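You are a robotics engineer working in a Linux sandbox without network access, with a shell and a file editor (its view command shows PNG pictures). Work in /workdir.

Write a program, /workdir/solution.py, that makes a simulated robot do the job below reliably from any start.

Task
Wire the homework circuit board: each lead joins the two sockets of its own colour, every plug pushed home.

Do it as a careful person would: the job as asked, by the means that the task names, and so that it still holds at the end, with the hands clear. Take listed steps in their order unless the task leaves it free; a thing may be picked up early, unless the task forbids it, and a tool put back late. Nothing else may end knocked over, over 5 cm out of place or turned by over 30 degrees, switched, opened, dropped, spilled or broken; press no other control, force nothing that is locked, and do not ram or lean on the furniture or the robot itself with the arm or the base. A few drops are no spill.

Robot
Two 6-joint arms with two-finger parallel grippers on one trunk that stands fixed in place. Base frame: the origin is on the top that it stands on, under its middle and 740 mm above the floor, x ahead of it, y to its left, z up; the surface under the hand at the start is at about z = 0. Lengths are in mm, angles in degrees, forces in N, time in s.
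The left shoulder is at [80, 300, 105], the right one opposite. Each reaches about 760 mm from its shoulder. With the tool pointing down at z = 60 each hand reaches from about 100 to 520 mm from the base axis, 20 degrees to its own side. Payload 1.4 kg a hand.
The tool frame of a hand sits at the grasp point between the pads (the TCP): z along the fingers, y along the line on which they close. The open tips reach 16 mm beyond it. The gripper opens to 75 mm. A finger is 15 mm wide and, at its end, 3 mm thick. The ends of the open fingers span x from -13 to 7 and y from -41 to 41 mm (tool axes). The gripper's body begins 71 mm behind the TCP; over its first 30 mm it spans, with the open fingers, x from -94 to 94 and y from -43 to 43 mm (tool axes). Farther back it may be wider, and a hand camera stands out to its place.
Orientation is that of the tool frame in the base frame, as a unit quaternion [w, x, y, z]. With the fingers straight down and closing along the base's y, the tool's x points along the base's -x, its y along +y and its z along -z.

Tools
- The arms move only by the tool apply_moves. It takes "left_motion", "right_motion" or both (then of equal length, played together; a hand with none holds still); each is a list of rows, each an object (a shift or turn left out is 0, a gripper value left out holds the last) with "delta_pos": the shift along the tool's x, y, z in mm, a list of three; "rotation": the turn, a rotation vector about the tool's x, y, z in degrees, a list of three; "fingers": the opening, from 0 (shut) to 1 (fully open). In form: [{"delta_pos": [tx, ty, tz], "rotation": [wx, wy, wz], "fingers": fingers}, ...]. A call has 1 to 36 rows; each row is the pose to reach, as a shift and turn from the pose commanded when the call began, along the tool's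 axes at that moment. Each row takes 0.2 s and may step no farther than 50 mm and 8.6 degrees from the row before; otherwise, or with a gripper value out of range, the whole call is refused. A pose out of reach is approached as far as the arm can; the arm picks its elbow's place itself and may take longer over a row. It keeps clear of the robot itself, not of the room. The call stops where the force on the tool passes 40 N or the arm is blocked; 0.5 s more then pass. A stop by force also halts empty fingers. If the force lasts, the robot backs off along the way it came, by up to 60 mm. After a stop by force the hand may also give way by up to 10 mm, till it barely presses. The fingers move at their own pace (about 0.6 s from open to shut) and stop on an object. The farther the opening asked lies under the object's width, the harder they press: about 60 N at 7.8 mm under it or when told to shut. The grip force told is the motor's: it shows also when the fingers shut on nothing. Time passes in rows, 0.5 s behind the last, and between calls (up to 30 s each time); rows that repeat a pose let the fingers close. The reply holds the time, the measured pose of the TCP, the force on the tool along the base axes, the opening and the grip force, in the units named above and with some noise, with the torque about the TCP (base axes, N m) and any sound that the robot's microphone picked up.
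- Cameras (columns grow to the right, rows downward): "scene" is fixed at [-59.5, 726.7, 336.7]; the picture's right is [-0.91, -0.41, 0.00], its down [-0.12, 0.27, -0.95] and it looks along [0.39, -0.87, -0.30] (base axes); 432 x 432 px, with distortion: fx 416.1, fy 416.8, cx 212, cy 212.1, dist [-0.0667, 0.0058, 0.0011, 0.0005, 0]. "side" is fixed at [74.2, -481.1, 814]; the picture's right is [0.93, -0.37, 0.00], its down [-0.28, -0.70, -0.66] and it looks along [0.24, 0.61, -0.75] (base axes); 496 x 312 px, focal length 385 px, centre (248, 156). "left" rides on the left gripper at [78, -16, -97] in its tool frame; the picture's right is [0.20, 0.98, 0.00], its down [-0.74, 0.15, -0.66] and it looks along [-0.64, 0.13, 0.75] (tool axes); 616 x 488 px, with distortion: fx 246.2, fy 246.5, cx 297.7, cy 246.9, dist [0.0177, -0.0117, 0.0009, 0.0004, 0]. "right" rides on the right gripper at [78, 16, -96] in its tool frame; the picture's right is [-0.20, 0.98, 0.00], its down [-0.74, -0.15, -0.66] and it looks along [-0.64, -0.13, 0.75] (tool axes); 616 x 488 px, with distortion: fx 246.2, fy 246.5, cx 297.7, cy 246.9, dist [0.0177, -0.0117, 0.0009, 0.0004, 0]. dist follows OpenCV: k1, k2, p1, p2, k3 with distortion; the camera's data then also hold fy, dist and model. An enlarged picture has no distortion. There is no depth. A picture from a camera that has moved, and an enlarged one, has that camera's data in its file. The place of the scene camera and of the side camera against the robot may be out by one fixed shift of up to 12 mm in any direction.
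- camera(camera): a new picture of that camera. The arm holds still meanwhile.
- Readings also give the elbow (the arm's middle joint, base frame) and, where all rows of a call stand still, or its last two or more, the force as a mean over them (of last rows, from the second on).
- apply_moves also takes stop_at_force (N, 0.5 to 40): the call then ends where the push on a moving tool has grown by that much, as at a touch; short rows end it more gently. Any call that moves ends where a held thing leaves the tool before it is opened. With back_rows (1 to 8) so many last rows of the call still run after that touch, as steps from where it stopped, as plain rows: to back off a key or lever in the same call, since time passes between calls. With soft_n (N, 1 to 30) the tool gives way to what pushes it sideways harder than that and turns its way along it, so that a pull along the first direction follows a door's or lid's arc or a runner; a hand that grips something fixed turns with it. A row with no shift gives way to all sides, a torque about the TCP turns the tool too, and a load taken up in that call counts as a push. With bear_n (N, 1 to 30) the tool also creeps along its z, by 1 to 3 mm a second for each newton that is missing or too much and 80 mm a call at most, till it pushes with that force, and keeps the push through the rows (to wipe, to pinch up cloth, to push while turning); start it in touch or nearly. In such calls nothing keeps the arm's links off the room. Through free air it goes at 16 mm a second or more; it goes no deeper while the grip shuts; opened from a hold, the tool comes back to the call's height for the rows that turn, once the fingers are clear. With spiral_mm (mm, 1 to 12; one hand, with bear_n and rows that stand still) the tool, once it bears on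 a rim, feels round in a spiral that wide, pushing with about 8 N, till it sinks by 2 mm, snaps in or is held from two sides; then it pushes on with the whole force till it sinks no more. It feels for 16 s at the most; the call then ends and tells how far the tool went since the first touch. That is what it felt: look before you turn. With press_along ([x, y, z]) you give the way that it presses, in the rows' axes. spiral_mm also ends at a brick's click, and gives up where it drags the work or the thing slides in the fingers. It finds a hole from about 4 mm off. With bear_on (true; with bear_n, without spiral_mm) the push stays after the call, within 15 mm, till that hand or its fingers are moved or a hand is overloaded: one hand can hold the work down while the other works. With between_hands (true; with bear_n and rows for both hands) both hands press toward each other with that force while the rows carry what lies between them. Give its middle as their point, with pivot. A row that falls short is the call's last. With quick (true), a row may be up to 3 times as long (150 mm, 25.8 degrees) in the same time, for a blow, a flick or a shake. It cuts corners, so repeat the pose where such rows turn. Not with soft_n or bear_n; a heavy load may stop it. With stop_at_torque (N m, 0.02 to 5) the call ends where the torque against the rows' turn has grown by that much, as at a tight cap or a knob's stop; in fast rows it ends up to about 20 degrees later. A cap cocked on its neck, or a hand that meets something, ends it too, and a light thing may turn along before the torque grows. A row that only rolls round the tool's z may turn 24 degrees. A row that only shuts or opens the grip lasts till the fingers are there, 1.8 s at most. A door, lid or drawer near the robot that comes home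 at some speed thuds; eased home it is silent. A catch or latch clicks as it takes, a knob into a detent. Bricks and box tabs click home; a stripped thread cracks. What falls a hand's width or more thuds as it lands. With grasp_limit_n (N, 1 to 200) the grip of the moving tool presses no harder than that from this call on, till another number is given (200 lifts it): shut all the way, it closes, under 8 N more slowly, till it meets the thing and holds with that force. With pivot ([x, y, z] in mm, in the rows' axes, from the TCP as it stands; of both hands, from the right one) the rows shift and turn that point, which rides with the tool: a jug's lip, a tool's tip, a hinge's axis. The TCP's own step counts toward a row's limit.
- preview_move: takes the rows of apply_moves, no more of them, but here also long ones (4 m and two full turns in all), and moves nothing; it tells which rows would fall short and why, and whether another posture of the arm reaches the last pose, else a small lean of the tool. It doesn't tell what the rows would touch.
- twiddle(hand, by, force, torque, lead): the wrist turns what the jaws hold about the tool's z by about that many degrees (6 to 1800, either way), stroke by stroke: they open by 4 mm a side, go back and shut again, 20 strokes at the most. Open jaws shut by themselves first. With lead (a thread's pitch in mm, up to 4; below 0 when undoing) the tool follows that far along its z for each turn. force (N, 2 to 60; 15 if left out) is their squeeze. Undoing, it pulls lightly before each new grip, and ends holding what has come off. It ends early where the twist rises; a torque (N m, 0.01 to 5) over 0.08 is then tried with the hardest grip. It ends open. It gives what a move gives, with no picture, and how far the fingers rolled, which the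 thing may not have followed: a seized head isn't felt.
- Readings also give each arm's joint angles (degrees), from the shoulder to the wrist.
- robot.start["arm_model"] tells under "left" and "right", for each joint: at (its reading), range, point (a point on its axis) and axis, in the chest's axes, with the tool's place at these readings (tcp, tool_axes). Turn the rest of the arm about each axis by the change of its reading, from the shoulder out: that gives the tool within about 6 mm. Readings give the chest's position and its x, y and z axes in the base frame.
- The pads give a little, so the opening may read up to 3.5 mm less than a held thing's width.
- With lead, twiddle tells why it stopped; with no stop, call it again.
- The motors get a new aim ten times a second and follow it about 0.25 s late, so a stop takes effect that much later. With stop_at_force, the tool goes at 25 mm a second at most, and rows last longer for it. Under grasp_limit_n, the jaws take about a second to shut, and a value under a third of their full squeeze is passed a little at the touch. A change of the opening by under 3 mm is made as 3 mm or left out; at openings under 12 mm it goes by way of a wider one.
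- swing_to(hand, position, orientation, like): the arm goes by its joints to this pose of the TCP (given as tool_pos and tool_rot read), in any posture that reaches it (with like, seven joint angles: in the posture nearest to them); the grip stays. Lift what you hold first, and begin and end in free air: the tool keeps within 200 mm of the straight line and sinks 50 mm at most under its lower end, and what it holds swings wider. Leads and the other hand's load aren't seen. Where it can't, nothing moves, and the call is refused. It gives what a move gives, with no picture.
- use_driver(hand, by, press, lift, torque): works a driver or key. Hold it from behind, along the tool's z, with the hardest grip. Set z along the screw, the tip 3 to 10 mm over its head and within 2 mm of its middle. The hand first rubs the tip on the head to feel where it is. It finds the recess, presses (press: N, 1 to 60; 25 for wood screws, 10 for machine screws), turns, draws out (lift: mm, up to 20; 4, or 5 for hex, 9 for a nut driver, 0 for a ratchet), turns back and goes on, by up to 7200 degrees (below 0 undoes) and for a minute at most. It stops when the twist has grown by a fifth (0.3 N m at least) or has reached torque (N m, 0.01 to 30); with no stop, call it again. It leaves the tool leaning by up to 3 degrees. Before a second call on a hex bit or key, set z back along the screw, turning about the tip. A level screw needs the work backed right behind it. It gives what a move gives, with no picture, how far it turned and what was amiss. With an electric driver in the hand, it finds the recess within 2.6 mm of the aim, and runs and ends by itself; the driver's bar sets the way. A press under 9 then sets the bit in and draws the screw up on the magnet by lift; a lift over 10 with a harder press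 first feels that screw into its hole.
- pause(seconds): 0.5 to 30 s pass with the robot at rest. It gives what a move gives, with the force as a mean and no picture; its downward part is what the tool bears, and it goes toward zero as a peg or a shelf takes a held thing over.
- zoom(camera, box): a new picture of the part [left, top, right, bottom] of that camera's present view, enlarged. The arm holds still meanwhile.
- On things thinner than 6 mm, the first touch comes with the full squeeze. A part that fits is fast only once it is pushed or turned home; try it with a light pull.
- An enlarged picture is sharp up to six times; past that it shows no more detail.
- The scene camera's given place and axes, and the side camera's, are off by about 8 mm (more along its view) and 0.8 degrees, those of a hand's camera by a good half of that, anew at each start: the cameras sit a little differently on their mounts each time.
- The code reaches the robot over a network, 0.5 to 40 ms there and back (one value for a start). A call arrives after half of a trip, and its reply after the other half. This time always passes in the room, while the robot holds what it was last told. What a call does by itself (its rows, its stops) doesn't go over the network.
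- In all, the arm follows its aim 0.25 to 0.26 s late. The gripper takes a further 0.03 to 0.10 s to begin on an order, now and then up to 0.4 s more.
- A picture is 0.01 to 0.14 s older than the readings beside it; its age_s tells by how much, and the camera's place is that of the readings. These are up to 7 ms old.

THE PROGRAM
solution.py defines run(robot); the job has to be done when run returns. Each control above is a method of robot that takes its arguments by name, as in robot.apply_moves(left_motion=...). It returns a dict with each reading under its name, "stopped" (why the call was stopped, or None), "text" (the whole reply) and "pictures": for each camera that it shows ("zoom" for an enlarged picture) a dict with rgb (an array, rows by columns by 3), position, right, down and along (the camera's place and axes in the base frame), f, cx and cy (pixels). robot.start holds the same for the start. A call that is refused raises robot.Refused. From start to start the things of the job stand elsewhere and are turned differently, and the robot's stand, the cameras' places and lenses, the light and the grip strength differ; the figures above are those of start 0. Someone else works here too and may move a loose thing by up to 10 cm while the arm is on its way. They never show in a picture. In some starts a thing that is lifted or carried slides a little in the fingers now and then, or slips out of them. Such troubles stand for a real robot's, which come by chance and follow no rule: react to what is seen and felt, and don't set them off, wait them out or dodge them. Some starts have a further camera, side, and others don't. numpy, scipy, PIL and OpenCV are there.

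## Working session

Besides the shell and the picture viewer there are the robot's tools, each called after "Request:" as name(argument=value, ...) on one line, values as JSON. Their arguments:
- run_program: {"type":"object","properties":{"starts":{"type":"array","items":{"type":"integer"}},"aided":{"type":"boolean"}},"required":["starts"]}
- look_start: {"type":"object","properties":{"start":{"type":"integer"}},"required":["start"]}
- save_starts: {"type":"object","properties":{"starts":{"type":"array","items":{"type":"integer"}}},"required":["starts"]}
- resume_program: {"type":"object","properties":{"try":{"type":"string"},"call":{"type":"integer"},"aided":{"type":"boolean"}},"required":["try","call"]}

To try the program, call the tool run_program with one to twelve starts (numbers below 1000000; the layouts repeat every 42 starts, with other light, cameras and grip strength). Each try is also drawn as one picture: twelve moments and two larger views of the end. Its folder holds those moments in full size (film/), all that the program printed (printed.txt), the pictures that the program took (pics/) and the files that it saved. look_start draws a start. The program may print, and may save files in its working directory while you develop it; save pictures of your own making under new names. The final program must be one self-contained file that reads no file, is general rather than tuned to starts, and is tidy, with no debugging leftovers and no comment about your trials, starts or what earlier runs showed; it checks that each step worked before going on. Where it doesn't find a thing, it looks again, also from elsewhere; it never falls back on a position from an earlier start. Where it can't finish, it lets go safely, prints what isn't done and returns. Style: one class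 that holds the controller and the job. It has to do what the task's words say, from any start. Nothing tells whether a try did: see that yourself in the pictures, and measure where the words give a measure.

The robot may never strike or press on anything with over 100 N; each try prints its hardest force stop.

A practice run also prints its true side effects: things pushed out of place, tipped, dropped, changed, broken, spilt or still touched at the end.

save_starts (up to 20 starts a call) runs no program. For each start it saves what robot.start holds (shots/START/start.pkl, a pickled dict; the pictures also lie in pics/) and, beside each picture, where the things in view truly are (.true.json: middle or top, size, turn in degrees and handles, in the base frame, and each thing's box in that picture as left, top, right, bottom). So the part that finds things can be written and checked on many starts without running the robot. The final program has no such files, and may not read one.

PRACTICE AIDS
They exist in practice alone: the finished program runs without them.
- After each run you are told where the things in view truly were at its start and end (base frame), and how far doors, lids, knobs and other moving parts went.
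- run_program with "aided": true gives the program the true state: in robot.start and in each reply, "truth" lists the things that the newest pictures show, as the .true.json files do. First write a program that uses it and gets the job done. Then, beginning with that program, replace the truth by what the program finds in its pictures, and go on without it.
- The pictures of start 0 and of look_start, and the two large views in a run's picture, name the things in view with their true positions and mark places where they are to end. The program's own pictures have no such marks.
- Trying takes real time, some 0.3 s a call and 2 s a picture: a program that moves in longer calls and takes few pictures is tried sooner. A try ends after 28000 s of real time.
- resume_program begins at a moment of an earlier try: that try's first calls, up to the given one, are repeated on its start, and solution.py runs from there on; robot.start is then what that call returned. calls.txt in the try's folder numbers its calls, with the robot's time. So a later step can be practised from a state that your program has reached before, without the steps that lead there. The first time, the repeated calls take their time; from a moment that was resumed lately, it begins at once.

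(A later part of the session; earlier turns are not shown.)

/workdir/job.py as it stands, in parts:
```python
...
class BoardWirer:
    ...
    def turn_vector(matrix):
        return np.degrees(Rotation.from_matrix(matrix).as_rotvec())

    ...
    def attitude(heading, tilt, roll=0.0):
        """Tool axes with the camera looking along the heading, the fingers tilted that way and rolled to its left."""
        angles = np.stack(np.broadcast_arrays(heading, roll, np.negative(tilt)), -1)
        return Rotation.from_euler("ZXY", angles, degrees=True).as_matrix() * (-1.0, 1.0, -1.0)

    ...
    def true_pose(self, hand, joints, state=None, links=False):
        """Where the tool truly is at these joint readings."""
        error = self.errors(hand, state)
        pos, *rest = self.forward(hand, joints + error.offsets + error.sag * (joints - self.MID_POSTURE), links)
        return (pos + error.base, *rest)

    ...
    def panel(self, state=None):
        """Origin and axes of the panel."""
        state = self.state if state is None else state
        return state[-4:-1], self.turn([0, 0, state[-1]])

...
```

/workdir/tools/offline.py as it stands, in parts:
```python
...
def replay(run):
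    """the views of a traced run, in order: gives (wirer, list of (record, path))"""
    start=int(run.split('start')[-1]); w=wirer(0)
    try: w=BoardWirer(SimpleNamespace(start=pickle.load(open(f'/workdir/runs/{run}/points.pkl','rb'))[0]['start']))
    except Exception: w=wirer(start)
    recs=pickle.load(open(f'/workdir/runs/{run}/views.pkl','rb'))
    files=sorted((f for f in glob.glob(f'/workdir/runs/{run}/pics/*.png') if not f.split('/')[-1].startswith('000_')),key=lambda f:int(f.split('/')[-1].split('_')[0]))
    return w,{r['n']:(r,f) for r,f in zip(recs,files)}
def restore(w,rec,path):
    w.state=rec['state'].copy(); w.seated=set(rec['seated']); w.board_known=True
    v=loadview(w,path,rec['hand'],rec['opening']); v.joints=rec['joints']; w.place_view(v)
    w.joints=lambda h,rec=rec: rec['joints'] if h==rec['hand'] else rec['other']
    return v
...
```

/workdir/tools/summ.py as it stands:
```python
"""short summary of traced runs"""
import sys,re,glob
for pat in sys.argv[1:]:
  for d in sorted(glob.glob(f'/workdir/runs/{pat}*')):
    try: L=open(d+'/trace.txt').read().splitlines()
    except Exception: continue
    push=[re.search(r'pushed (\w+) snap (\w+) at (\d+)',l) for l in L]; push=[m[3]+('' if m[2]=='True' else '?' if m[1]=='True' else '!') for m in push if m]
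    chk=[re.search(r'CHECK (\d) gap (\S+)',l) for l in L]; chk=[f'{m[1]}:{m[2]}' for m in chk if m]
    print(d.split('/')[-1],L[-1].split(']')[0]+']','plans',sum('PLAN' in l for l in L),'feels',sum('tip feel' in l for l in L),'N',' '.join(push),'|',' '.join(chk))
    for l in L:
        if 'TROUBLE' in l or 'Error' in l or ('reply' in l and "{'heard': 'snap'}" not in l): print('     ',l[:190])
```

View /workdir/start0/pics/000_side.png

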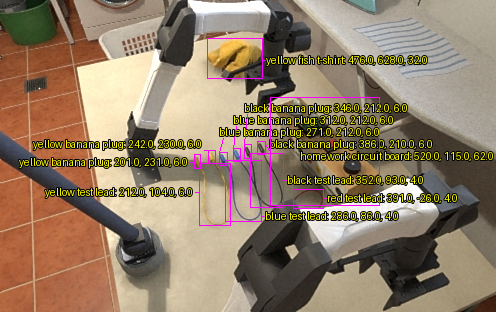

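```bash
cd /workdir && python tools/summ.py 018 019 020; ls runs/019_start2 runs/020_start4; cat tools/dev.py
```

```text
018_start0 [507 798s] plans 11 feels 10 N  | 3:-0.8 7:0.2 4:-0.5 2:0.2 1:0.3 6:-1.1 5:0.6 0:-0.5
      [355 558s] TROUBLE the yellow plug cannot be pushed in as it is held
      [381 599s] TROUBLE the yellow plug cannot be pushed in as it is held
019_start1 [550 893s] plans 10 feels 12 N 17 13 9 13 25? 9 21 13 24? | 3:-1.2 7:-1.6 4:-0.5 2:-0.7 6:1.7 1:-1.0 5:-0.8 0:-0.7 0:-0.6 1:-1.1 2:-0.7 3:-1.1 4:-0.7 5:-0.6 6:1.9 7:6.5 7:1.9 0:-0.8 1:-1.3 2:-0.8 3:0.3 4:-0.7 5:-0.4 6:2.1 7:2.5
      [371 614s]     reply None {'right hand out of reach, approached as far as the arm can': 'row 1 (row 1: the arm would meet the other arm; short by 8.0 mm and 0.0 degrees)'}
019_start2 [742 1202s] plans 17 feels 13 N 13 9 13 13 9 13 13 | 3:-1.5 7:-1.7 6:-3.1 1:-2.7 5:-0.2 0:-0.3 2:-0.0
      [58 90s] TROUBLE the holding hand did not come to rest on the board
      [233 376s] TROUBLE the holding hand did not come to rest on the board
      [267 428s] TROUBLE the holding hand did not come to rest on the board
      [301 480s] TROUBLE the holding hand did not come to rest on the board
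      [384 614s] TROUBLE the blue plug cannot be pushed in as it is held
      [658 1073s] TROUBLE the holding hand did not come to rest on the board
      [693 1126s] TROUBLE the holding hand did not come to rest on the board
      [732 1182s] TROUBLE the holding hand did not come to rest on the board
019_start3 [519 815s] plans 11 feels 11 N 9 13 13 13 9 13 13 13 | 3:-1.6 7:-1.2 4:-0.7 2:-1.2 6:-1.1 1:-1.1 5:0.2 0:-0.3 0:-0.6 1:-1.1 2:-0.5 3:-1.4 4:-0.8 5:-0.2 6:-1.0 7:-2.6
      [228 361s] TROUBLE the fingers did not close on the red plug alone
019_start4 [650 1108s] plans 13 feels 11 N 9 9 9 13 9 13 | 4:-0.8 2:3.6 2:3.2 2:5.6 2:6.2 6:-1.3 1:-1.7 5:-0.1 0:-0.3
      [69 105s] TROUBLE the board has moved
      [117 180s] TROUBLE the board has moved
      [167 254s] TROUBLE the board has moved
      [333 547s]     reply stopped in row 5 (right hand): the force on the tool passed its limit at 40 N (the readings are from after the stop); the commanded pose is now the measured one {}
      [333 547s] TROUBLE the right hand was stopped: stopped in row 5 (right hand): the force on the tool passed its limit at 40 N (the readings are from after the stop); the commanded pose is now
      [335 550s]     reply None {'left hand out of reach, approached as far as the arm can': 'row 1 (row 1: joint 5 at its end (1 is at the shoulder); short by 7.0 mm and 2.0 degrees)'}
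      [369 621s]     reply stopped in row 8 (right hand): the force on the tool passed its limit at 40 N (the readings are from after the stop); the commanded pose is now the measured one {}
      [369 621s] TROUBLE the right hand was stopped: stopped in row 8 (right hand): the force on the tool passed its limit at 40 N (the readings are from after the stop); the commanded pose is now
      [371 624s]     reply None {'left hand out of reach, approached as far as the arm can': 'row 1 (row 1: joint 5 at its end (1 is at the shoulder); short by 7.0 mm and 2.0 degrees)'}
      [404 694s]     reply stopped in row 9 (right hand): the force on the tool passed its limit at 40 N (the readings are from after the stop); the commanded pose is now the measured one {}
      [404 694s] TROUBLE the right hand was stopped: stopped in row 9 (right hand): the force on the tool passed its limit at 40 N (the readings are from after the stop); the commanded pose is now
      [406 698s]     reply None {'left hand out of reach, approached as far as the arm can': 'row 1 (row 1: joint 5 at its end (1 is at the shoulder); short by 8.0 mm and 3.0 degrees)'}
      [639 1085s] TROUBLE the black plug is not where it was seen
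      [650 1108s] TROUBLE the black plug is not where it was seen
019_start5 [540 879s] plans 10 feels 11 N 17 13 9 9 17 13 13 13 25? | 3:-1.3 7:-1.2 4:-0.8 2:-0.6 6:-1.1 1:-1.4 5:-0.2 0:-0.3 0:-0.4 1:-0.9 2:-0.5 3:-1.9 4:6.6 5:-0.3 6:-0.8 7:-3.2 4:-3.2 0:-0.3 1:-0.8 2:-0.4 3:-2.8 4:-0.4 5:-0.6 6:-1.2 7:-4.0
019_start6 [437 684s] plans 11 feels 6 N 13 9 13 13 9 | 3:-1.7 6:-0.7 1:-1.1 5:-0.3 0:-0.4
      [98 161s]     reply stopped in row 4 (right hand): the held thing left the tool; the commanded pose is now the measured one {}
      [98 161s] TROUBLE the right hand was stopped: stopped in row 4 (right hand): the held thing left the tool; the commanded pose is now the measured one
      [105 175s] TROUBLE no hand can take a black plug where it lies
      [108 179s] TROUBLE no hand can take a black plug where it lies
      [122 203s]     reply None {'right hand out of reach, approached as far as the arm can': "row 1 (row 1: the arm would meet the robot's body; short by 5.0 mm and 0.0 degrees)"}
      [123 204s]     reply None {'right hand out of reach, approached as far as the arm can': "row 1 (row 1: the arm would meet the robot's body; short by 5.0 mm and 0.0 degrees)"}
      [126 206s]     reply None {'right hand out of reach, approached as far as the arm can': "row 1 (row 1: the arm would meet the robot's body; short by 5.0 mm and 0.0 degrees)"}
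      [127 207s]     reply None {'right hand out of reach, approached as far as the arm can': "row 1 (row 1: the arm would meet the robot's body; short by 5.0 mm and 0.0 degrees)"}
      [131 211s] TROUBLE the fingers did not close on the red plug alone
      [141 224s]     reply None {'right hand out of reach, approached as far as the arm can': "row 2 (row 2: the arm would meet the robot's body; short by 8.0 mm and 0.0 degrees)"}
      [142 225s]     reply None {'right hand out of reach, approached as far as the arm can': "row 1 (row 1: the arm would meet the robot's body; short by 5.0 mm and 0.0 degrees)"}
      [144 226s]     reply None {'right hand out of reach, approached as far as the arm can': "row 3 (row 3: the arm would meet the robot's body; short by 8.0 mm and 0.0 degrees)"}
      [145 227s]     reply None {'right hand out of reach, approached as far as the arm can': "row 1 (row 1: the arm would meet the robot's body; short by 5.0 mm and 0.0 degrees)"}
      [146 228s]     reply None {'right hand out of reach, approached as far as the arm can': "row 1 (row 1: the arm would meet the robot's body; short by 4.0 mm and 0.0 degrees)"}
      [150 232s] TROUBLE the fingers did not close on the red plug alone
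      [159 244s]     reply None {'right hand out of reach, approached as far as the arm can': "row 1 (row 1: the arm would meet the robot's body; short by 5.0 mm and 0.0 degrees)"}
      [160 245s]     reply None {'right hand out of reach, approached as far as the arm can': "row 1 (row 1: the arm would meet the robot's body; short by 5.0 mm and 0.0 degrees)"}
      [162 247s]     reply None {'right hand out of reach, approached as far as the arm can': "row 4 (row 4: the arm would meet the robot's body; short by 5.0 mm and 0.0 degrees)"}
      [163 247s]     reply None {'right hand out of reach, approached as far as the arm can': "row 1 (row 1: the arm would meet the robot's body; short by 6.0 mm and 0.0 degrees)"}
      [164 248s]     reply None {'right hand out of reach, approached as far as the arm can': "row 1 (row 1: the arm would meet the robot's body; short by 5.0 mm and 0.0 degrees)"}
      [168 252s] TROUBLE the fingers did not close on the red plug alone
      [391 615s] TROUBLE the fingers did not close on the yellow plug alone
      [437 684s] TROUBLE no hand can take a black plug where it lies
020_start4       [-1.8  1.2  0.4] plans 0 feels 0 N  | 
runs/019_start2:
calls.txt
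film
film.png
pics
points.pkl
printed.txt
solution.py
trace.txt
views.pkl

runs/020_start4:
calls.txt
film
film.png
pics
printed.txt
solution.py
trace.txt
"""dev helpers (not part of the final program)"""
import sys, time, pickle, traceback
import numpy as np
sys.path.insert(0,'/workdir'); sys.path.insert(0,'/workdir/tools')
np.set_printoptions(precision=1,suppress=True,linewidth=170)
from job import BoardWirer
class Dev(BoardWirer):
    def __init__(s,robot):
        s.truth={}; s.views=[]; s.ncall=0
        outer=s
        class Wrap:
            start=robot.start; Refused=robot.Refused
            def __getattr__(w,name):
                f=getattr(robot,name)
                def g(**k):
                    outer.ncall+=1
                    r=f(**k); outer.note(r); return r
                return g
        s.note(robot.start)
        super().__init__(Wrap())
    def note(s,r):
        if 'truth' in r and r['truth']:
            t=r['truth']; t=t['things'] if isinstance(t,dict) else t
            s.last_truth=t
            for th in t:
                if 'board' in th['name']: s.truth['board']=th
    def true_panel(s):
        b=s.truth.get('board')
        if b is None: return None
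        yaw=b['yaw']+90; return np.r_[b['centre'][:2],44.]+s.turn([0,0,yaw])@[-50,0,0],yaw
    def true_plugs(s):
        out=[]
        for th in getattr(s,'last_truth',[]):
            if 'banana' in th['name']:
                d=s.towards(np.array(th['yaw']+90.)); out.append((th['name'].split()[0],np.array(th['centre'])-4*d,d,th['tilt']))
        return out
    def report(s,tag=''):
        tp=s.true_panel(); sd=np.sqrt(np.diag(s.cov))
        print(f'[{s.ncall}] {tag} panel',s.state[-4:],'sd',sd[-4:],'true',tp)
        for i,h in enumerate(s.HANDS):
            b=s.state[i*18:i*18+18]; print('   ',h,'off',b[:6],'cam',b[6:9],b[9:12],'sag',b[12:15],'base',b[15:18],'| sd',sd[i*18:i*18+12])
```

```bash
cd /workdir && awk -F'[][ ]' '$2>=36 && $2<=66' runs/019_start2/trace.txt | cut -c1-220; sed -n 50,62p runs/019_start2/calls.txt | cut -c1-400; grep -h "holding" runs/019_start*/trace.txt | grep -v TROUBLE | cut -c1-200
```

```text
[36 58s] survey left [277. 229. 149.] yellow(204,207,89|1.15) blue(231,206,89|1.11) blue(273,205,89|0.99) black(351,254,73|1.05) black(312,265,73|1.14)
[37 58s]   inspect black [312. 265.] -> [312.9 266.1   5.6] 74 score 1.22 lead 0.80 sup 1.00 true [302.  269.1   6. ] 75 tilt 90
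[38 58s]   inspect black [351. 254.] -> [351.5 254.9   5.6] 73 score 1.22 lead 0.85 sup 0.97 true [341.  258.1   6. ] 75 tilt 90
[38 58s] PLAN black [313. 266.] left flip 0.0 tilt 35.0 ahead 11.2 open 25.0 cost 0.0 land None
[40 65s]   inspect black [313. 266.] -> [311.5 266.7   5.7] 75 score 1.14 lead 0.63 sup 1.00 true [302.  269.1   6. ] 75 tilt 90
[42 66s]   low look [311.  265.4   5.7] 74 sup 0.90
[45 69s]   touch left off [-0.9  0.9 -0.4] F [-2.9, 2.5, -1.5]
[47 71s]   picked w 10.9 54.5 held [-2.8 -0.  14.9]
[48 71s]   held change along -0.3 up -0.6 side 0.1 pitch 0.5 tip 0.5 looks 1
[50 76s]   held change along -0.0 up -0.0 side -0.0 pitch -0.1 tip 0.1 looks 2
[51 76s]   socket moved [-1.4 -1.5 -1.6] vs filtered [-0.1 -0.2 -1.6] lean [-0.  -0.3]
[51 76s]   push 3 roll 0.0 holder [  18. -154.   36.] hd -255 tilt 60 force 32 cost 3.6
[56 86s]   touch right off [-2.4  2.5  2.5] F [2.0, -0.2, 1.0]
[58 90s] TROUBLE the holding hand did not come to rest on the board
50 76.2 s zoom
51 76.4 s camera
52 81.8 s apply_moves
53 82.5 s apply_moves
54 84.1 s apply_moves
55 84.8 s apply_moves
56 85.5 s apply_moves
57 87.3 s apply_moves
58 89.6 s apply_moves
59 93.0 s apply_moves
60 93.9 s apply_moves
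61 94.8 s apply_moves
62 99.8 s apply_moves
[57 85s]   holding [ 10.  117.2  28.9] F [1.3, 0.1, 29.3] turn [-0.6  1.  -0.6]
[111 174s]   holding [12.5 -8.  30.7] F [0.6, -0.7, 27.5] turn [0.5 2.7 0.1]
[187 309s]   holding [  17.4 -154.2   25.3] F [2.5, 1.2, 29.7] turn [-1.4 -0.1 -0.5]
[238 390s]   holding [ 17.7 -88.7  26.6] F [0.4, 0.6, 26.6] turn [-1.7  2.   0. ]
[287 464s]   holding [  20.3 -152.9   26.9] F [-0.2, 2.1, 28.8] turn [-0.3 -0.6  0.1]
[342 561s]   holding [ 17.6 -91.5  27. ] F [2.3, 3.1, 27.5] turn [-1.8  2.7 -0.5]
[387 637s]   holding [17.4 87.6 25.4] F [-3.3, -3.2, 28.9] turn [ 0.1  1.1 -0.1]
[466 771s]   holding [ 18.  -86.   26.1] F [0.4, 1.7, 28.7] turn [-1.2  2.3  0.2]
[517 841s]   holding [14.7 -6.5 29.7] F [0.1, -0.6, 26.4] turn [ 0.8  1.8 -0.4]
[97 153s]   holding [ 10.6 121.5  27.7] F [3.0, 0.0, 28.7] turn [ 0.8  1.4 -0.1]
[150 245s]   holding [15.9 -4.6 27.6] F [2.8, -2.1, 32.8] turn [ 0.1  1.4 -0.4]
[342 546s]   holding [10.5 -7.  28.6] F [-1.1, 1.3, 28.2] turn [ 1.   1.2 -0.6]
[422 674s]   holding [ 11.7 148.9  28.2] F [1.5, 1.0, 28.5] turn [ 0.   1.5 -0.6]
[476 765s]   holding [20.4 91.9 26.2] F [1.6, -1.3, 28.9] turn [ 1.   1.  -0.1]
[550 885s]   holding [ 14.  -81.6  23.3] F [-1.2, -2.0, 23.7] turn [-2.   3.2 -0.1]
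[605 985s]   holding [ 17.8 151.4  28.2] F [0.9, 0.7, 27.8] turn [ 0.1  0.9 -0.1]
[63 94s]   holding [  9.8 123.4  24.3] F [-0.1, -0.4, 29.3] turn [-0.1  2.1 -0.1]
[112 174s]   holding [14.3 -8.  24.6] F [-1.4, -0.1, 28.1] turn [ 0.4  2.1 -0.4]
[185 293s]   holding [  14.5 -152.6   25.4] F [-1.5, 1.2, 29.8] turn [-0.8  1.   0.1]
[263 415s]   holding [ 14.4 -84.1  27.2] F [-0.5, -2.7, 24.0] turn [-1.6  1.9  0.2]
[313 492s]   holding [  14.5 -153.7   25.4] F [-2.2, 0.7, 29.0] turn [-1.1  0.9  0.3]
[361 567s]   holding [ 12.9 -14.5  25.8] F [-1.9, -1.1, 25.3] turn [-2.1  2.3  0.7]
[413 654s]   holding [13.9 89.  24.6] F [-0.3, -1.9, 28.0] turn [ 0.9  2.3 -0.1]
[484 769s]   holding [ 13.6 -12.4  25.5] F [-3.3, -3.7, 25.3] turn [-1.8  2.6  0.1]
[64 102s]   holding [  6.8 116.2  29.1] F [1.0, 0.3, 28.8] turn [-0.1  1.8 -0.7]
[112 176s]   holding [  8.7 119.4  29.1] F [-1.8, -2.2, 29.0] turn [-0.4  0.3 -1. ]
[162 251s]   holding [  9.4 120.6  29.3] F [2.2, 0.3, 28.5] turn [-0.4  1.8 -0.6]
[236 369s]   holding [  16.9 -158.6   24. ] F [2.0, 1.5, 28.2] turn [-3.  -0.1 -0.4]
[288 453s]   holding [ 11.4 -84.   25.4] F [0.1, -2.1, 23.2] turn [-2.7  1.6 -0.7]
[326 519s]   holding [  7.2 150.9  29.6] F [1.6, -0.2, 30.5] turn [-1.   2.1 -0.5]
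[363 596s]   holding [  9.  149.6  30. ] F [3.5, 1.1, 30.0] turn [-0.9  2.2 -0. ]
[398 670s]   holding [  9.6 149.7  29.8] F [1.4, -0.4, 28.7] turn [-1.4  1.8 -0. ]
[445 757s]   holding [13.7 -3.1 29.9] F [0.8, -0.6, 28.6] turn [ 0.2  1.2 -0.8]
[494 834s]   holding [  6.7 152.4  29.9] F [1.6, -0.6, 29.8] turn [-1.9  2.7  0. ]
[547 924s]   holding [14.7 89.7 28.2] F [-2.6, 0.1, 27.1] turn [1.  2.4 0.3]
[610 1026s]   holding [ 19.2 -88.2  25.3] F [-2.2, -3.9, 24.4] turn [-2.6  1.3 -0.7]
[55 86s]   holding [ 13.7 123.8  27.6] F [1.6, -0.1, 29.2] turn [1.3 0.6 0.2]
[109 176s]   holding [14.  -7.4 29.2] F [-0.2, 1.1, 27.4] turn [ 0.4  1.7 -0. ]
[192 316s]   holding [  11.  -151.8   25.6] F [2.2, 1.5, 30.2] turn [-1.5  0.8  0.7]
[244 397s]   holding [ 14.2 -82.5  26.3] F [-2.3, -4.7, 24.2] turn [-2.2  2.4  0.4]
[288 464s]   holding [  11.4 -152.1   25.7] F [2.5, 1.4, 29.5] turn [-1.   0.3  1. ]
[336 549s]   holding [ 15.3 -84.9  26.3] F [3.0, 1.8, 28.6] turn [-2.1  1.6  0.3]
[386 630s]   holding [20.  91.6 25.3] F [-2.2, -2.3, 27.3] turn [1.6 0.9 1.1]
[453 746s]   holding [ 11.4 -83.5  26.4] F [4.2, 0.1, 26.1] turn [-1.9  2.4  0.3]
[506 824s]   holding [  14.1 -153.8   25.7] F [1.1, 1.6, 29.4] turn [-2.   1.5  0.5]
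[55 89s]   holding [ 18.2 122.5  30.4] F [-0.9, -3.2, 27.8] turn [ 0.5 -1.1 -0.8]
[201 301s]   holding [16.5 -4.6 28.7] F [0.4, 0.1, 27.6] turn [0.8 0.7 0.8]
[253 381s]   holding [ 18.4 151.8  30.7] F [1.8, 0.1, 28.0] turn [-0.2 -0.  -0.4]
[310 481s]   holding [19.4 90.5 27.5] F [3.8, -0.4, 27.3] turn [0.8 0.8 0.9]
[414 648s]   holding [  9.9 -12.   23.4] F [-0.5, 0.6, 25.8] turn [-1.2  2.5  0.9]
```

```bash
cd /workdir && grep -h -A2 "  push " runs/019_start*/trace.txt | cut -c1-200 | grep -v "^--"; ls runs/019_start2/film
```

```text
[51 73s]   push 3 roll 15.0 holder [ 15. 123.  36.] hd -75 tilt 60 force 32 cost 3.0
[55 81s]   touch left off [-1.8 -4.   4.6] F [-2.1, -1.3, -1.1]
[57 85s]   holding [ 10.  117.2  28.9] F [1.3, 0.1, 29.3] turn [-0.6  1.  -0.6]
[105 163s]   push 7 roll 15.0 holder [20. -8. 36.] hd -15 tilt 20 force 32 cost 3.3
[109 170s]   touch left off [-0.9 -0.4  6.7] F [-2.4, 0.8, -2.8]
[111 174s]   holding [12.5 -8.  30.7] F [0.6, -0.7, 27.5] turn [0.5 2.7 0.1]
[181 296s]   push 4 roll 0.0 holder [  18. -154.   36.] hd 90 tilt 60 force 32 cost 3.0
[185 304s]   touch right off [-0.1  2.6  2. ] F [-2.5, -0.3, -0.5]
[187 309s]   holding [  17.4 -154.2   25.3] F [2.5, 1.2, 29.7] turn [-1.4 -0.1 -0.5]
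[231 376s]   push 2 roll -15.0 holder [ 22. -79.  36.] hd 0 tilt 36 force 32 cost 3.1
[236 386s]   touch right off [-0.4 -0.6  5.5] F [-0.5, -2.2, -0.7]
[238 390s]   holding [ 17.7 -88.7  26.6] F [0.4, 0.6, 26.6] turn [-1.7  2.   0. ]
[280 452s]   push 6 roll -30.0 holder [  18. -154.   36.] hd -255 tilt 60 force 32 cost 2.7
[285 460s]   touch right off [-3.2  2.4  2.8] F [-1.3, 0.0, -1.0]
[287 464s]   holding [  20.3 -152.9   26.9] F [-0.2, 2.1, 28.8] turn [-0.3 -0.6  0.1]
[335 548s]   push 1 roll 0.0 holder [ 22. -79.  36.] hd 0 tilt 36 force 32 cost 3.4
[340 557s]   touch right off [ 0.3 -2.   8.2] F [-1.0, -2.5, -1.8]
[342 561s]   holding [ 17.6 -91.5  27. ] F [2.3, 3.1, 27.5] turn [-1.8  2.7 -0.5]
[381 625s]   push 5 roll 0.0 holder [20. 88. 36.] hd -60 tilt 60 force 32 cost 3.2
[385 633s]   touch left off [ 2.2 -2.1  2.8] F [-0.4, 0.5, 0.3]
[387 637s]   holding [17.4 87.6 25.4] F [-3.3, -3.2, 28.9] turn [ 0.1  1.1 -0.1]
[459 758s]   push 0 roll 0.0 holder [ 22. -79.  36.] hd 0 tilt 36 force 32 cost 4.1
[464 766s]   touch right off [0.6 0.1 4.3] F [-1.1, -0.6, -3.8]
[466 771s]   holding [ 18.  -86.   26.1] F [0.4, 1.7, 28.7] turn [-1.2  2.3  0.2]
[51 76s]   push 3 roll 0.0 holder [  18. -154.   36.] hd -255 tilt 60 force 32 cost 3.6
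[56 86s]   touch right off [-2.4  2.5  2.5] F [2.0, -0.2, 1.0]
[58 90s] TROUBLE the holding hand did not come to rest on the board
[91 142s]   push 3 roll 15.0 holder [ 15. 123.  36.] hd -60 tilt 60 force 32 cost 3.0
[95 150s]   touch left off [ 0.  -2.2  1.3] F [-0.1, -0.9, -0.5]
[97 153s]   holding [ 10.6 121.5  27.7] F [3.0, 0.0, 28.7] turn [ 0.8  1.4 -0.1]
[144 234s]   push 7 roll 15.0 holder [20. -8. 36.] hd 0 tilt 36 force 32 cost 3.4
[148 241s]   touch left off [2.  0.2 2.1] F [-2.8, 1.4, -0.8]
[150 245s]   holding [15.9 -4.6 27.6] F [2.8, -2.1, 32.8] turn [ 0.1  1.4 -0.4]
[226 362s]   push 4 roll 0.0 holder [  18. -154.   36.] hd -255 tilt 60 force 32 cost 2.9
[231 371s]   touch right off [-1.5  2.1  1.1] F [-1.6, -0.1, -0.8]
[233 376s] TROUBLE the holding hand did not come to rest on the board
[260 415s]   push 4 roll 0.0 holder [  18. -154.   36.] hd -255 tilt 60 force 32 cost 2.9
[265 423s]   touch right off [-0.3 -0.7  1.3] F [-2.8, -0.1, -1.4]
[267 428s] TROUBLE the holding hand did not come to rest on the board
[294 468s]   push 4 roll 0.0 holder [  18. -154.   36.] hd -255 tilt 60 force 32 cost 2.9
[299 476s]   touch right off [-0.9  2.3  0.8] F [-1.8, -0.8, -0.8]
[301 480s] TROUBLE the holding hand did not come to rest on the board
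[336 535s]   push 6 roll 30.0 holder [20. -8. 36.] hd 0 tilt 28 force 32 cost 3.3
[340 543s]   touch left off [-2.9 -1.2  2.4] F [-2.6, 1.4, -0.1]
[342 546s]   holding [10.5 -7.  28.6] F [-1.1, 1.3, 28.2] turn [ 1.   1.2 -0.6]
[416 662s]   push 1 roll 30.0 holder [ 18. 154.  36.] hd -60 tilt 60 force 32 cost 3.9
[420 670s]   touch left off [-1.5 -4.1  1.6] F [-2.2, -1.5, 0.4]
[422 674s]   holding [ 11.7 148.9  28.2] F [1.5, 1.0, 28.5] turn [ 0.   1.5 -0.6]
[470 754s]   push 5 roll 0.0 holder [20. 88. 36.] hd -45 tilt 52 force 32 cost 3.5
[474 761s]   touch left off [ 3.5 -0.5  1.4] F [-0.7, 0.0, 0.2]
[476 765s]   holding [20.4 91.9 26.2] F [1.6, -1.3, 28.9] turn [ 1.   1.  -0.1]
[543 872s]   push 0 roll 0.0 holder [ 22. -79.  36.] hd 0 tilt 36 force 32 cost 4.1
[548 881s]   touch right off [1.6 0.7 8.1] F [2.3, 4.4, 0.0]
[550 885s]   holding [ 14.  -81.6  23.3] F [-1.2, -2.0, 23.7] turn [-2.   3.2 -0.1]
[599 974s]   push 2 roll 15.0 holder [ 18. 154.  36.] hd -60 tilt 60 force 32 cost 2.9
[603 982s]   touch left off [ 2.1 -2.6  1.8] F [-0.1, -0.9, 0.3]
[605 985s]   holding [ 17.8 151.4  28.2] F [0.9, 0.7, 27.8] turn [ 0.1  0.9 -0.1]
[651 1060s]   push 4 roll 0.0 holder [  18. -154.   36.] hd -255 tilt 60 force 32 cost 2.9
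[656 1069s]   touch right off [-0.9  2.   0.4] F [-0.2, 0.2, 0.9]
[658 1073s] TROUBLE the holding hand did not come to rest on the board
[685 1112s]   push 4 roll 0.0 holder [  18. -154.   36.] hd -255 tilt 60 force 32 cost 2.9
[691 1122s]   touch right off [-0.3  1.   2.2] F [-2.9, -0.4, -0.6]
[693 1126s] TROUBLE the holding hand did not come to rest on the board
[725 1169s]   push 4 roll 0.0 holder [  18. -154.   36.] hd -255 tilt 60 force 32 cost 2.9
[730 1178s]   touch right off [-0.4  0.8  0.6] F [0.3, 0.5, 1.6]
[732 1182s] TROUBLE the holding hand did not come to rest on the board
[57 83s]   push 3 roll 15.0 holder [ 15. 123.  36.] hd -75 tilt 52 force 32 cost 2.9
[61 90s]   touch left off [ 0.4 -2.9  1.4] F [-1.1, -0.2, 0.2]
[63 94s]   holding [  9.8 123.4  24.3] F [-0.1, -0.4, 29.3] turn [-0.1  2.1 -0.1]
[106 162s]   push 7 roll 15.0 holder [20. -8. 36.] hd 0 tilt 36 force 32 cost 3.4
[110 170s]   touch left off [ 1.4 -0.3  3.4] F [-1.4, 2.7, -1.0]
[112 174s]   holding [14.3 -8.  24.6] F [-1.4, -0.1, 28.1] turn [ 0.4  2.1 -0.4]
[179 280s]   push 4 roll 0.0 holder [  18. -154.   36.] hd 90 tilt 60 force 32 cost 2.9
[183 289s]   touch right off [1.1 2.2 1.6] F [-4.5, 0.1, -0.1]
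[185 293s]   holding [  14.5 -152.6   25.4] F [-1.5, 1.2, 29.8] turn [-0.8  1.   0.1]
[257 404s]   push 2 roll -15.0 holder [ 22. -79.  36.] hd 0 tilt 28 force 32 cost 3.0
[261 412s]   touch right off [-0.7 -0.9  5.6] F [-1.7, -1.1, -0.4]
[263 415s]   holding [ 14.4 -84.1  27.2] F [-0.5, -2.7, 24.0] turn [-1.6  1.9  0.2]
[307 480s]   push 6 roll -30.0 holder [  18. -154.   36.] hd 90 tilt 60 force 32 cost 3.1
[311 488s]   touch right off [-0.1  1.7  2.1] F [-1.0, 0.4, 0.6]
[313 492s]   holding [  14.5 -153.7   25.4] F [-2.2, 0.7, 29.0] turn [-1.1  0.9  0.3]
[354 554s]   push 1 roll -30.0 holder [20. -8. 36.] hd 0 tilt 36 force 32 cost 3.3
[359 563s]   touch right off [ 1.1 -0.3  9.8] F [-7.2, -8.7, -3.4]
[361 567s]   holding [ 12.9 -14.5  25.8] F [-1.9, -1.1, 25.3] turn [-2.1  2.3  0.7]
[407 643s]   push 5 roll 0.0 holder [20. 88. 36.] hd -60 tilt 44 force 32 cost 3.6
[411 650s]   touch left off [ 1.  -1.8  2.1] F [-1.2, 0.6, -1.3]
[413 654s]   holding [13.9 89.  24.6] F [-0.3, -1.9, 28.0] turn [ 0.9  2.3 -0.1]
[477 756s]   push 0 roll 0.0 holder [20. -8. 36.] hd 0 tilt 36 force 32 cost 3.6
[482 765s]   touch right off [1.4 1.2 8.2] F [-0.2, 0.3, 0.0]
[484 769s]   holding [ 13.6 -12.4  25.5] F [-3.3, -3.7, 25.3] turn [-1.8  2.6  0.1]
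[58 90s]   push 3 roll 15.0 holder [ 15. 123.  36.] hd -60 tilt 52 force 32 cost 2.9
[62 98s]   touch left off [ 0.8 -5.5  1.6] F [-1.7, -0.3, 0.2]
[64 102s]   holding [  6.8 116.2  29.1] F [1.0, 0.3, 28.8] turn [-0.1  1.8 -0.7]
[106 165s]   push 3 roll 15.0 holder [ 15. 123.  36.] hd -60 tilt 52 force 32 cost 2.9
[110 173s]   touch left off [ 0.3 -3.2  1.4] F [0.6, 0.2, 1.1]
[112 176s]   holding [  8.7 119.4  29.1] F [-1.8, -2.2, 29.0] turn [-0.4  0.3 -1. ]
[156 240s]   push 3 roll 15.0 holder [ 15. 123.  36.] hd -60 tilt 52 force 32 cost 2.9
[160 247s]   touch left off [ 1.5 -2.3  1.6] F [-2.2, -0.7, -0.2]
[162 251s]   holding [  9.4 120.6  29.3] F [2.2, 0.3, 28.5] turn [-0.4  1.8 -0.6]
[230 356s]   push 4 roll 0.0 holder [  18. -154.   36.] hd -255 tilt 60 force 32 cost 2.9
[234 364s]   touch right off [-0.   1.   6.6] F [0.1, 0.8, -0.7]
[236 369s]   holding [  16.9 -158.6   24. ] F [2.0, 1.5, 28.2] turn [-3.  -0.1 -0.4]
[281 440s]   push 2 roll -15.0 holder [ 22. -79.  36.] hd 15 tilt 36 force 31 cost 3.4
[286 449s]   touch right off [-1.9  2.8  8. ] F [2.6, 3.7, 0.6]
[288 453s]   holding [ 11.4 -84.   25.4] F [0.1, -2.1, 23.2] turn [-2.7  1.6 -0.7]
[439 746s]   push 6 roll 30.0 holder [20. -8. 36.] hd 15 tilt 28 force 32 cost 3.6
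[443 754s]   touch left off [-1.   1.7  2.5] F [-1.7, -1.1, 0.4]
[445 757s]   holding [13.7 -3.1 29.9] F [0.8, -0.6, 28.6] turn [ 0.2  1.2 -0.8]
[488 823s]   push 1 roll 30.0 holder [ 18. 154.  36.] hd -60 tilt 60 force 32 cost 3.9
[492 831s]   touch left off [-0.3 -1.7  2.2] F [-3.7, -4.1, -0.2]
[494 834s]   holding [  6.7 152.4  29.9] F [1.6, -0.6, 29.8] turn [-1.9  2.7  0. ]
[541 913s]   push 5 roll 0.0 holder [20. 88. 36.] hd -45 tilt 44 force 32 cost 3.7
[545 920s]   touch left off [ 1.8 -1.2  2.4] F [-0.2, -0.4, -0.9]
[547 924s]   holding [14.7 89.7 28.2] F [-2.6, 0.1, 27.1] turn [1.  2.4 0.3]
[603 1012s]   push 0 roll 0.0 holder [ 22. -79.  36.] hd 15 tilt 36 force 31 cost 4.5
[608 1022s]   touch right off [ 1.9 -0.8  1.8] F [-2.5, -3.3, -0.3]
[610 1026s]   holding [ 19.2 -88.2  25.3] F [-2.2, -3.9, 24.4] turn [-2.6  1.3 -0.7]
[49 75s]   push 3 roll 15.0 holder [ 15. 123.  36.] hd -60 tilt 60 force 32 cost 3.0
[53 82s]   touch left off [-0.7 -2.8  2.3] F [-0.6, -0.9, -0.5]
[55 86s]   holding [ 13.7 123.8  27.6] F [1.6, -0.1, 29.2] turn [1.3 0.6 0.2]
[103 165s]   push 7 roll 15.0 holder [20. -8. 36.] hd 0 tilt 20 force 32 cost 3.3
[107 173s]   touch left off [-0.1 -1.1  3.5] F [-6.4, 3.2, -3.0]
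[109 176s]   holding [14.  -7.4 29.2] F [-0.2, 1.1, 27.4] turn [ 0.4  1.7 -0. ]
[185 302s]   push 4 roll 0.0 holder [  18. -154.   36.] hd -255 tilt 60 force 32 cost 2.9
[190 312s]   touch right off [-0.6  2.4  2. ] F [-7.9, -0.9, -1.0]
[192 316s]   holding [  11.  -151.8   25.6] F [2.2, 1.5, 30.2] turn [-1.5  0.8  0.7]
[237 384s]   push 2 roll -15.0 holder [ 22. -79.  36.] hd 0 tilt 36 force 32 cost 3.1
[242 393s]   touch right off [ 1.8  2.5 10.8] F [-3.8, -3.7, -2.0]
[244 397s]   holding [ 14.2 -82.5  26.3] F [-2.3, -4.7, 24.2] turn [-2.2  2.4  0.4]
[281 451s]   push 6 roll -30.0 holder [  18. -154.   36.] hd -255 tilt 60 force 32 cost 2.9
[286 460s]   touch right off [0.4 1.2 2.2] F [-2.3, -0.9, -0.3]
[288 464s]   holding [  11.4 -152.1   25.7] F [2.5, 1.4, 29.5] turn [-1.   0.3  1. ]
[329 535s]   push 1 roll 0.0 holder [ 22. -79.  36.] hd 0 tilt 36 force 32 cost 3.4
[334 544s]   touch right off [0.4 0.9 7.3] F [-3.0, -5.1, -2.1]
[336 549s]   holding [ 15.3 -84.9  26.3] F [3.0, 1.8, 28.6] turn [-2.1  1.6  0.3]
[380 618s]   push 5 roll 0.0 holder [20. 88. 36.] hd -45 tilt 60 force 32 cost 3.3
[384 625s]   touch left off [ 2.1 -1.9  2.3] F [0.0, -0.7, -2.1]
[386 630s]   holding [20.  91.6 25.3] F [-2.2, -2.3, 27.3] turn [1.6 0.9 1.1]
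[446 733s]   push 0 roll 0.0 holder [ 22. -79.  36.] hd 0 tilt 36 force 32 cost 4.1
[451 742s]   touch right off [-0.9  2.1 10.7] F [0.4, 0.0, -0.5]
[453 746s]   holding [ 11.4 -83.5  26.4] F [4.2, 0.1, 26.1] turn [-1.9  2.4  0.3]
[49 78s]   push 3 roll 15.0 holder [ 15. 123.  36.] hd -75 tilt 60 force 32 cost 3.0
[53 86s]   touch left off [-1.5 -3.   4.1] F [-1.7, 0.1, -0.4]
[55 89s]   holding [ 18.2 122.5  30.4] F [-0.9, -3.2, 27.8] turn [ 0.5 -1.1 -0.8]
[195 289s]   push 6 roll 30.0 holder [20. -8. 36.] hd -15 tilt 36 force 32 cost 3.5
[199 297s]   touch left off [ 2.8 -1.2  3.2] F [-1.7, 0.8, 0.5]
[201 301s]   holding [16.5 -4.6 28.7] F [0.4, 0.1, 27.6] turn [0.8 0.7 0.8]
[247 369s]   push 1 roll 30.0 holder [ 18. 154.  36.] hd -75 tilt 60 force 32 cost 4.1
[251 378s]   touch left off [-0.8 -3.6  4.3] F [-0.7, 0.2, -1.0]
[253 381s]   holding [ 18.4 151.8  30.7] F [1.8, 0.1, 28.0] turn [-0.2 -0.  -0.4]
[304 469s]   push 5 roll 0.0 holder [20. 88. 36.] hd -45 tilt 52 force 30 cost 3.4
[308 477s]   touch left off [ 3.3 -1.6  2.8] F [-0.9, -1.0, -2.1]
[310 481s]   holding [19.4 90.5 27.5] F [3.8, -0.4, 27.3] turn [0.8 0.8 0.9]
[407 634s]   push 0 roll 0.0 holder [20. -8. 36.] hd 0 tilt 44 force 30 cost 3.6
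[412 644s]   touch right off [-0.9 -0.2  5.7] F [2.7, 4.7, 1.1]
[414 648s]   holding [  9.9 -12.   23.4] F [-0.5, 0.6, 25.8] turn [-1.2  2.5  0.9]
00_0s.png
01_43s.png
02_93s.png
03_136s.png
04_199s.png
05_277s.png
06_438s.png
07_602s.png
08_744s.png
09_872s.png
10_1077s.png
11_1204s.png
```

```bash
cd /workdir && cat > solution.py <<'EOF'
import sys; sys.path.insert(0,'/workdir/tools')
import numpy as np
def run(robot):
    r=robot.start
    print(r['text'])
    for cam in ('scene','side','left','right'):
        try: robot.camera(camera=cam)
        except robot.Refused as e: print(e)
    p=robot.preview_move(left_motion=[{'delta_pos':[0,0,-30]},{'delta_pos':[300,0,100]},{'delta_pos':[0,900,0]}])
    print({k:v for k,v in p.items() if k!='pictures'})
    p=robot.preview_move(left_motion=[{'delta_pos':[0,0,-10]}])
    print({k:v for k,v in p.items() if k!='pictures'})
EOF
```

```text
(no output)
```

Request:
resume_program(try="019_start2", call=58, aided=true)

```text
start 2: the program ran to its end; ended at 90 s after 6 calls; force stops 0; side effects: circuit board is still touched; circuit black lead a is still touched; picture: runs/021_start2/film.png
truly, at the start (base frame, mm): yellow test lead middle [167.0, 85.0, 6.0]; yellow banana plug middle [153.0, 212.0, 6.0], turned 0.0 degrees; yellow banana plug middle [193.0, 212.0, 6.0], turned 0.0 degrees; blue test lead middle [237.0, 86.0, 4.0]; blue banana plug middle [221.0, 212.0, 6.0], turned 0.0 degrees; blue banana plug middle [263.0, 212.0, 6.0], turned 0.0 degrees; red test lead middle [252.0, -237.0, 5.0]; red banana plug middle [139.0, -207.0, 6.0], turned 66.0 degrees; red banana plug middle [155.0, -170.0, 6.0], turned 66.0 degrees; black test lead middle [286.0, 155.0, 7.0]; black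 banana plug middle [303.0, 273.0, 6.0], turned -15.0 degrees; black banana plug middle [342.0, 262.0, 6.0], turned -15.0 degrees; homework circuit board middle [448.0, 159.0, 62.0], turned -84.0 degrees; yellow fish t-shirt middle [426.0, 628.0, 32.0], its own corners (two of the hem, then the upper outer ends) [[408.0, 619.0, 21.0], [429.0, 613.0, 1.0], [445.0, 688.0, 1.0], [450.0, 523.0, 8.0]], the middle of its top edge [488.0, 624.0, 1.0], 19% lying open; notions tray middle [200.0, -190.0, -200.0], turned 0.0 degrees
truly, at the end (base frame, mm): yellow test lead middle [167.0, 85.0, 6.0]; yellow banana plug middle [153.0, 212.0, 6.0], turned 0.0 degrees; yellow banana plug middle [193.0, 212.0, 6.0], turned 0.0 degrees; blue test lead middle [237.0, 86.0, 4.0]; blue banana plug middle [221.0, 212.0, 6.0], turned 0.0 degrees; blue banana plug middle [262.0, 212.0, 6.0], turned 0.0 degrees; red test lead middle [252.0, -237.0, 5.0]; red banana plug middle [139.0, -207.0, 6.0], turned 66.0 degrees; red banana plug middle [155.0, -170.0, 6.0], turned 66.0 degrees; black test lead middle [271.0, 132.0, 32.0]; black banana plug middle [306.0, 167.0, 69.0], turned -133.0 degrees; black banana plug middle [343.0, 261.0, 6.0], turned -16.0 degrees; homework circuit board middle [448.0, 159.0, 62.0], turned -84.0 degrees; notions tray middle [200.0, -190.0, -200.0], turned 0.0 degrees
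 'homework circuit board', 'centre': [448.0, 159.0, 62.0], 'size': [340.0, 100.0, 124.0], 'yaw': -84.0, 'tilt': 0, 'foot_top_z': [0.0, 124.0]}, {'name': 'notions tray', 'centre': [200.0, -190.0, -200.0], 'size': [130.0, 260.0, 9.0], 'yaw': 0.0, 'tilt': 0, 'foot_top_z': [-205.0, -196.0]}]}
{'stopped': None, 'text': 'every row is in reach', 'every row is in reach': '', 'truth': [{'name': 'yellow test lead', 'centre': [167.0, 85.0, 6.0], 'corners': [[172.0, -1.0, 2.0], [193.0, 188.0, 6.0], [153.0, 188.0, 6.0], [134.0, 4.0, 2.0]], 'top_z': 10.0}, {'name': 'yellow banana plug', 'centre': [153.0, 212.0, 6.0], 'size': [12.0, 12.0, 52.0], 'yaw': 0.0, 'tilt': 90, 'foot_top_z': [-3.0, 15.0]}, {'name': 'yellow banana plug', 'centre': [193.0, 212.0, 6.0], 'size': [12.0, 12.0, 52.0], 'yaw': 0.0, 'tilt': 90, 'foot_top_z': [-3.0, 15.0]}, {'name': 'blue test lead', 'centre': [237.0, 86.0, 4.0], 'corners': [[242.0, -1.0, 2.0], [262.0, 188.0, 6.0], [221.0, 188.0, 6.0], [207.0, 6.0, 2.0]], 'top_z': 8.0}, {'name': 'blue banana plug', 'centre': [221.0, 212.0, 6.0], 'size': [12.0, 12.0, 52.0], 'yaw': 0.0, 'tilt': 90, 'foot_top_z': [-3.0, 15.0]}, {'name': 'blue banana plug', 'centre': [262.0, 212.0, 6.0], 'size': [12.0, 12.0, 52.0], 'yaw': 0.0, 'tilt': 90, 'foot_top_z': [-2.0, 15.0]}, {'name': 'red test lead', 'centre': [252.0, -237.0, 5.0], 'corners': [[310.0, -286.0, 2.0], [327.0, -255.0, 2.0], [177.0, -180.0, 6.0], [160.0, -217.0, 6.0]], 'top_z': 7.0}, {'name': 'red banana plug', 'centre': [139.0, -207.0, 6.0], 'size': [12.0, 12.0, 52.0], 'yaw': 66.0, 'tilt': 90, 'foot_top_z': [-3.0, 15.0]}, {'name': 'red banana plug', 'centre': [155.0, -170.0, 6.0], 'size': [12.0, 12.0, 52.0], 'yaw': 66.0, 'tilt': 90, 'foot_top_z': [-3.0, 15.0]}, {'name': 'black test lead', 'centre': [271.0, 132.0, 32.0],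 'corners': [[260.0, 66.0, 7.0], [336.0, 239.0, 6.0], [336.0, 239.0, 6.0], [220.0, 87.0, 40.0]], 'top_z': 90.0}, {'name': 'black banana plug', 'centre': [306.0, 167.0, 69.0], 'size': [12.0, 12.0, 52.0], 'yaw': -133.0, 'tilt': 60, 'foot_top_z': [49.0, 89.0]}, {'name': 'black banana plug', 'centre': [343.0, 261.0, 6.0], 'size': [12.0, 12.0, 52.0], 'yaw': -16.0, 'tilt': 90, 'foot_top_z': [0.0, 13.0]}, {'name': 'homework circuit board', 'centre': [448.0, 159.0, 62.0], 'size': [340.0, 100.0, 124.0], 'yaw': -84.0, 'tilt': 0, 'foot_top_z': [0.0, 124.0]}, {'name': 'notions tray', 'centre': [200.0, -190.0, -200.0], 'size': [130.0, 260.0, 9.0], 'yaw': 0.0, 'tilt': 0, 'foot_top_z': [-205.0, -196.0]}]}
```

```bash
cd /workdir && cut -c1-700 runs/021_start2/printed.txt | head -40; ls runs/021_start2/pics | tail -5
```

```text
time_s: 89.6
left_tool_pos: [300.3, 169.5, 85.0]
left_tool_rot: [0.022, -0.04, 0.999, 0.004]
left_ft_force: [-1.0, 0.2, -0.1]
left_ft_torque: [0.03, -0.01, 0.0]
left_width: 10.9
left_finger_force: 54.6
left_joint angles: [25.0, 7.2, 0.0, 105.6, 65.1, 91.7, 29.5]
left_elbow: [108.0, 278.1, 367.2]
right_tool_pos: [456.0, 0.5, 86.9]
right_tool_rot: [-0.352, 0.736, -0.463, -0.346]
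right_ft_force: [-0.6, 0.7, 26.6]
right_ft_torque: [0.41, 0.14, 0.01]
right_width: 0.0
right_finger_force: 38.2
right_joint angles: [23.7, 36.4, 0.0, 76.0, 49.3, 32.7, -82.0]
right_elbow: [222.1, -229.0, 316.9]
right joints allow a turn about the tool's z of: [210.0, -30.0]
chest position: [0.1, -0.0, 105.0]
chest axes: [[1.0, 0.0, 0.0004], [0.0, 1.0, 0.0], [-0.0004, 0.0, 1.0]]
{'stopped': None, 'text': "left hand would fall short: row 2, 3 (row 2: the arm would meet the robot's body; short by 22.0 mm and 0.0 degrees; no clear posture reaches the last pose from here)", 'left hand would fall short': "row 2, 3 (row 2: the arm would meet the robot's body; short by 22.0 mm and 0.0 degrees; no clear posture reaches the last pose from here)", 'truth': [{'name': 'yellow test lead', 'centre': [167.0, 85.0, 6.0], 'corners': [[172.0, -1.0, 2.0], [193.0, 188.0, 6.0], [153.0, 188.0, 6.0], [134.0, 4.0, 2.0]], 'top_z': 10.0}, {'name': 'yellow banana plug', 'centre': [153.0, 212.0, 6.0], 'size': [12.0, 12.0, 52.0], 'yaw': 0.0, 'tilt': 90, 'foot_top_z': [-3.0, 15.0]}, {'name': 'ye
{'stopped': None, 'text': 'every row is in reach', 'every row is in reach': '', 'truth': [{'name': 'yellow test lead', 'centre': [167.0, 85.0, 6.0], 'corners': [[172.0, -1.0, 2.0], [193.0, 188.0, 6.0], [153.0, 188.0, 6.0], [134.0, 4.0, 2.0]], 'top_z': 10.0}, {'name': 'yellow banana plug', 'centre': [153.0, 212.0, 6.0], 'size': [12.0, 12.0, 52.0], 'yaw': 0.0, 'tilt': 90, 'foot_top_z': [-3.0, 15.0]}, {'name': 'yellow banana plug', 'centre': [193.0, 212.0, 6.0], 'size': [12.0, 12.0, 52.0], 'yaw': 0.0, 'tilt': 90, 'foot_top_z': [-3.0, 15.0]}, {'name': 'blue test lead', 'centre': [237.0, 86.0, 4.0], 'corners': [[242.0, -1.0, 2.0], [262.0, 188.0, 6.0], [221.0, 188.0, 6.0], [207.0, 6.0, 2.0]], 'top
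074_side.png
075_left.json
075_left.png
076_right.json
076_right.png
```

```bash
cd /workdir && cat > /tmp/a.py <<'EOF'
import sys; sys.path.insert(0,'/workdir/tools')
from offline import *
w,recs=replay('019_start2')
r,f=recs[51]; restore(w,r,f)
q=np.array([23.7, 36.4, 76.0, 49.3, 32.7, -82.0])
P,R=w.true_pose('right',q); o,A=w.panel()
print((P+R@w.FINGER_OUTLINE[2]-o)@A, w.turn_vector(R@w.attitude(105,60).T))
print(w.state[18:36], w.state[:18], w.state[-4:])
EOF
python /tmp/a.py; python - <<'EOF'
import cv2,numpy as np
a=[cv2.imread(f'/workdir/runs/021_start2/pics/{n}.png') for n in ('073_scene','074_side','076_right')]
a=[cv2.resize(x,None,fx=600/x.shape[0],fy=600/x.shape[0]) for x in a if x is not None]
cv2.imwrite('/workdir/viz/m.png',np.hstack(a))
EOF
ls /workdir/runs/021_start2/pics | tail -8
```

```text
[  37.1 -152.4   22.8] [-0.9 -6.   0.7]
[-0.9  1.5 -1.8  2.3  1.1  4.5 -2.9  1.2 -9.  -0.3 -0.2 -0.1  0.5  0.1 -0.7  0.3 -1.5  1.8] [ 1.5  0.3 -0.5 -1.9  1.1  1.4 -1.1 -1.   4.7  0.5 -0.4  0.1 -0.1 -0.1 -0.3 -0.3  1.5 -0.8] [407.4 148.8  43.6   4.5]
073_scene.json
073_scene.png
074_side.json
074_side.png
075_left.json
075_left.png
076_right.json
076_right.png
```

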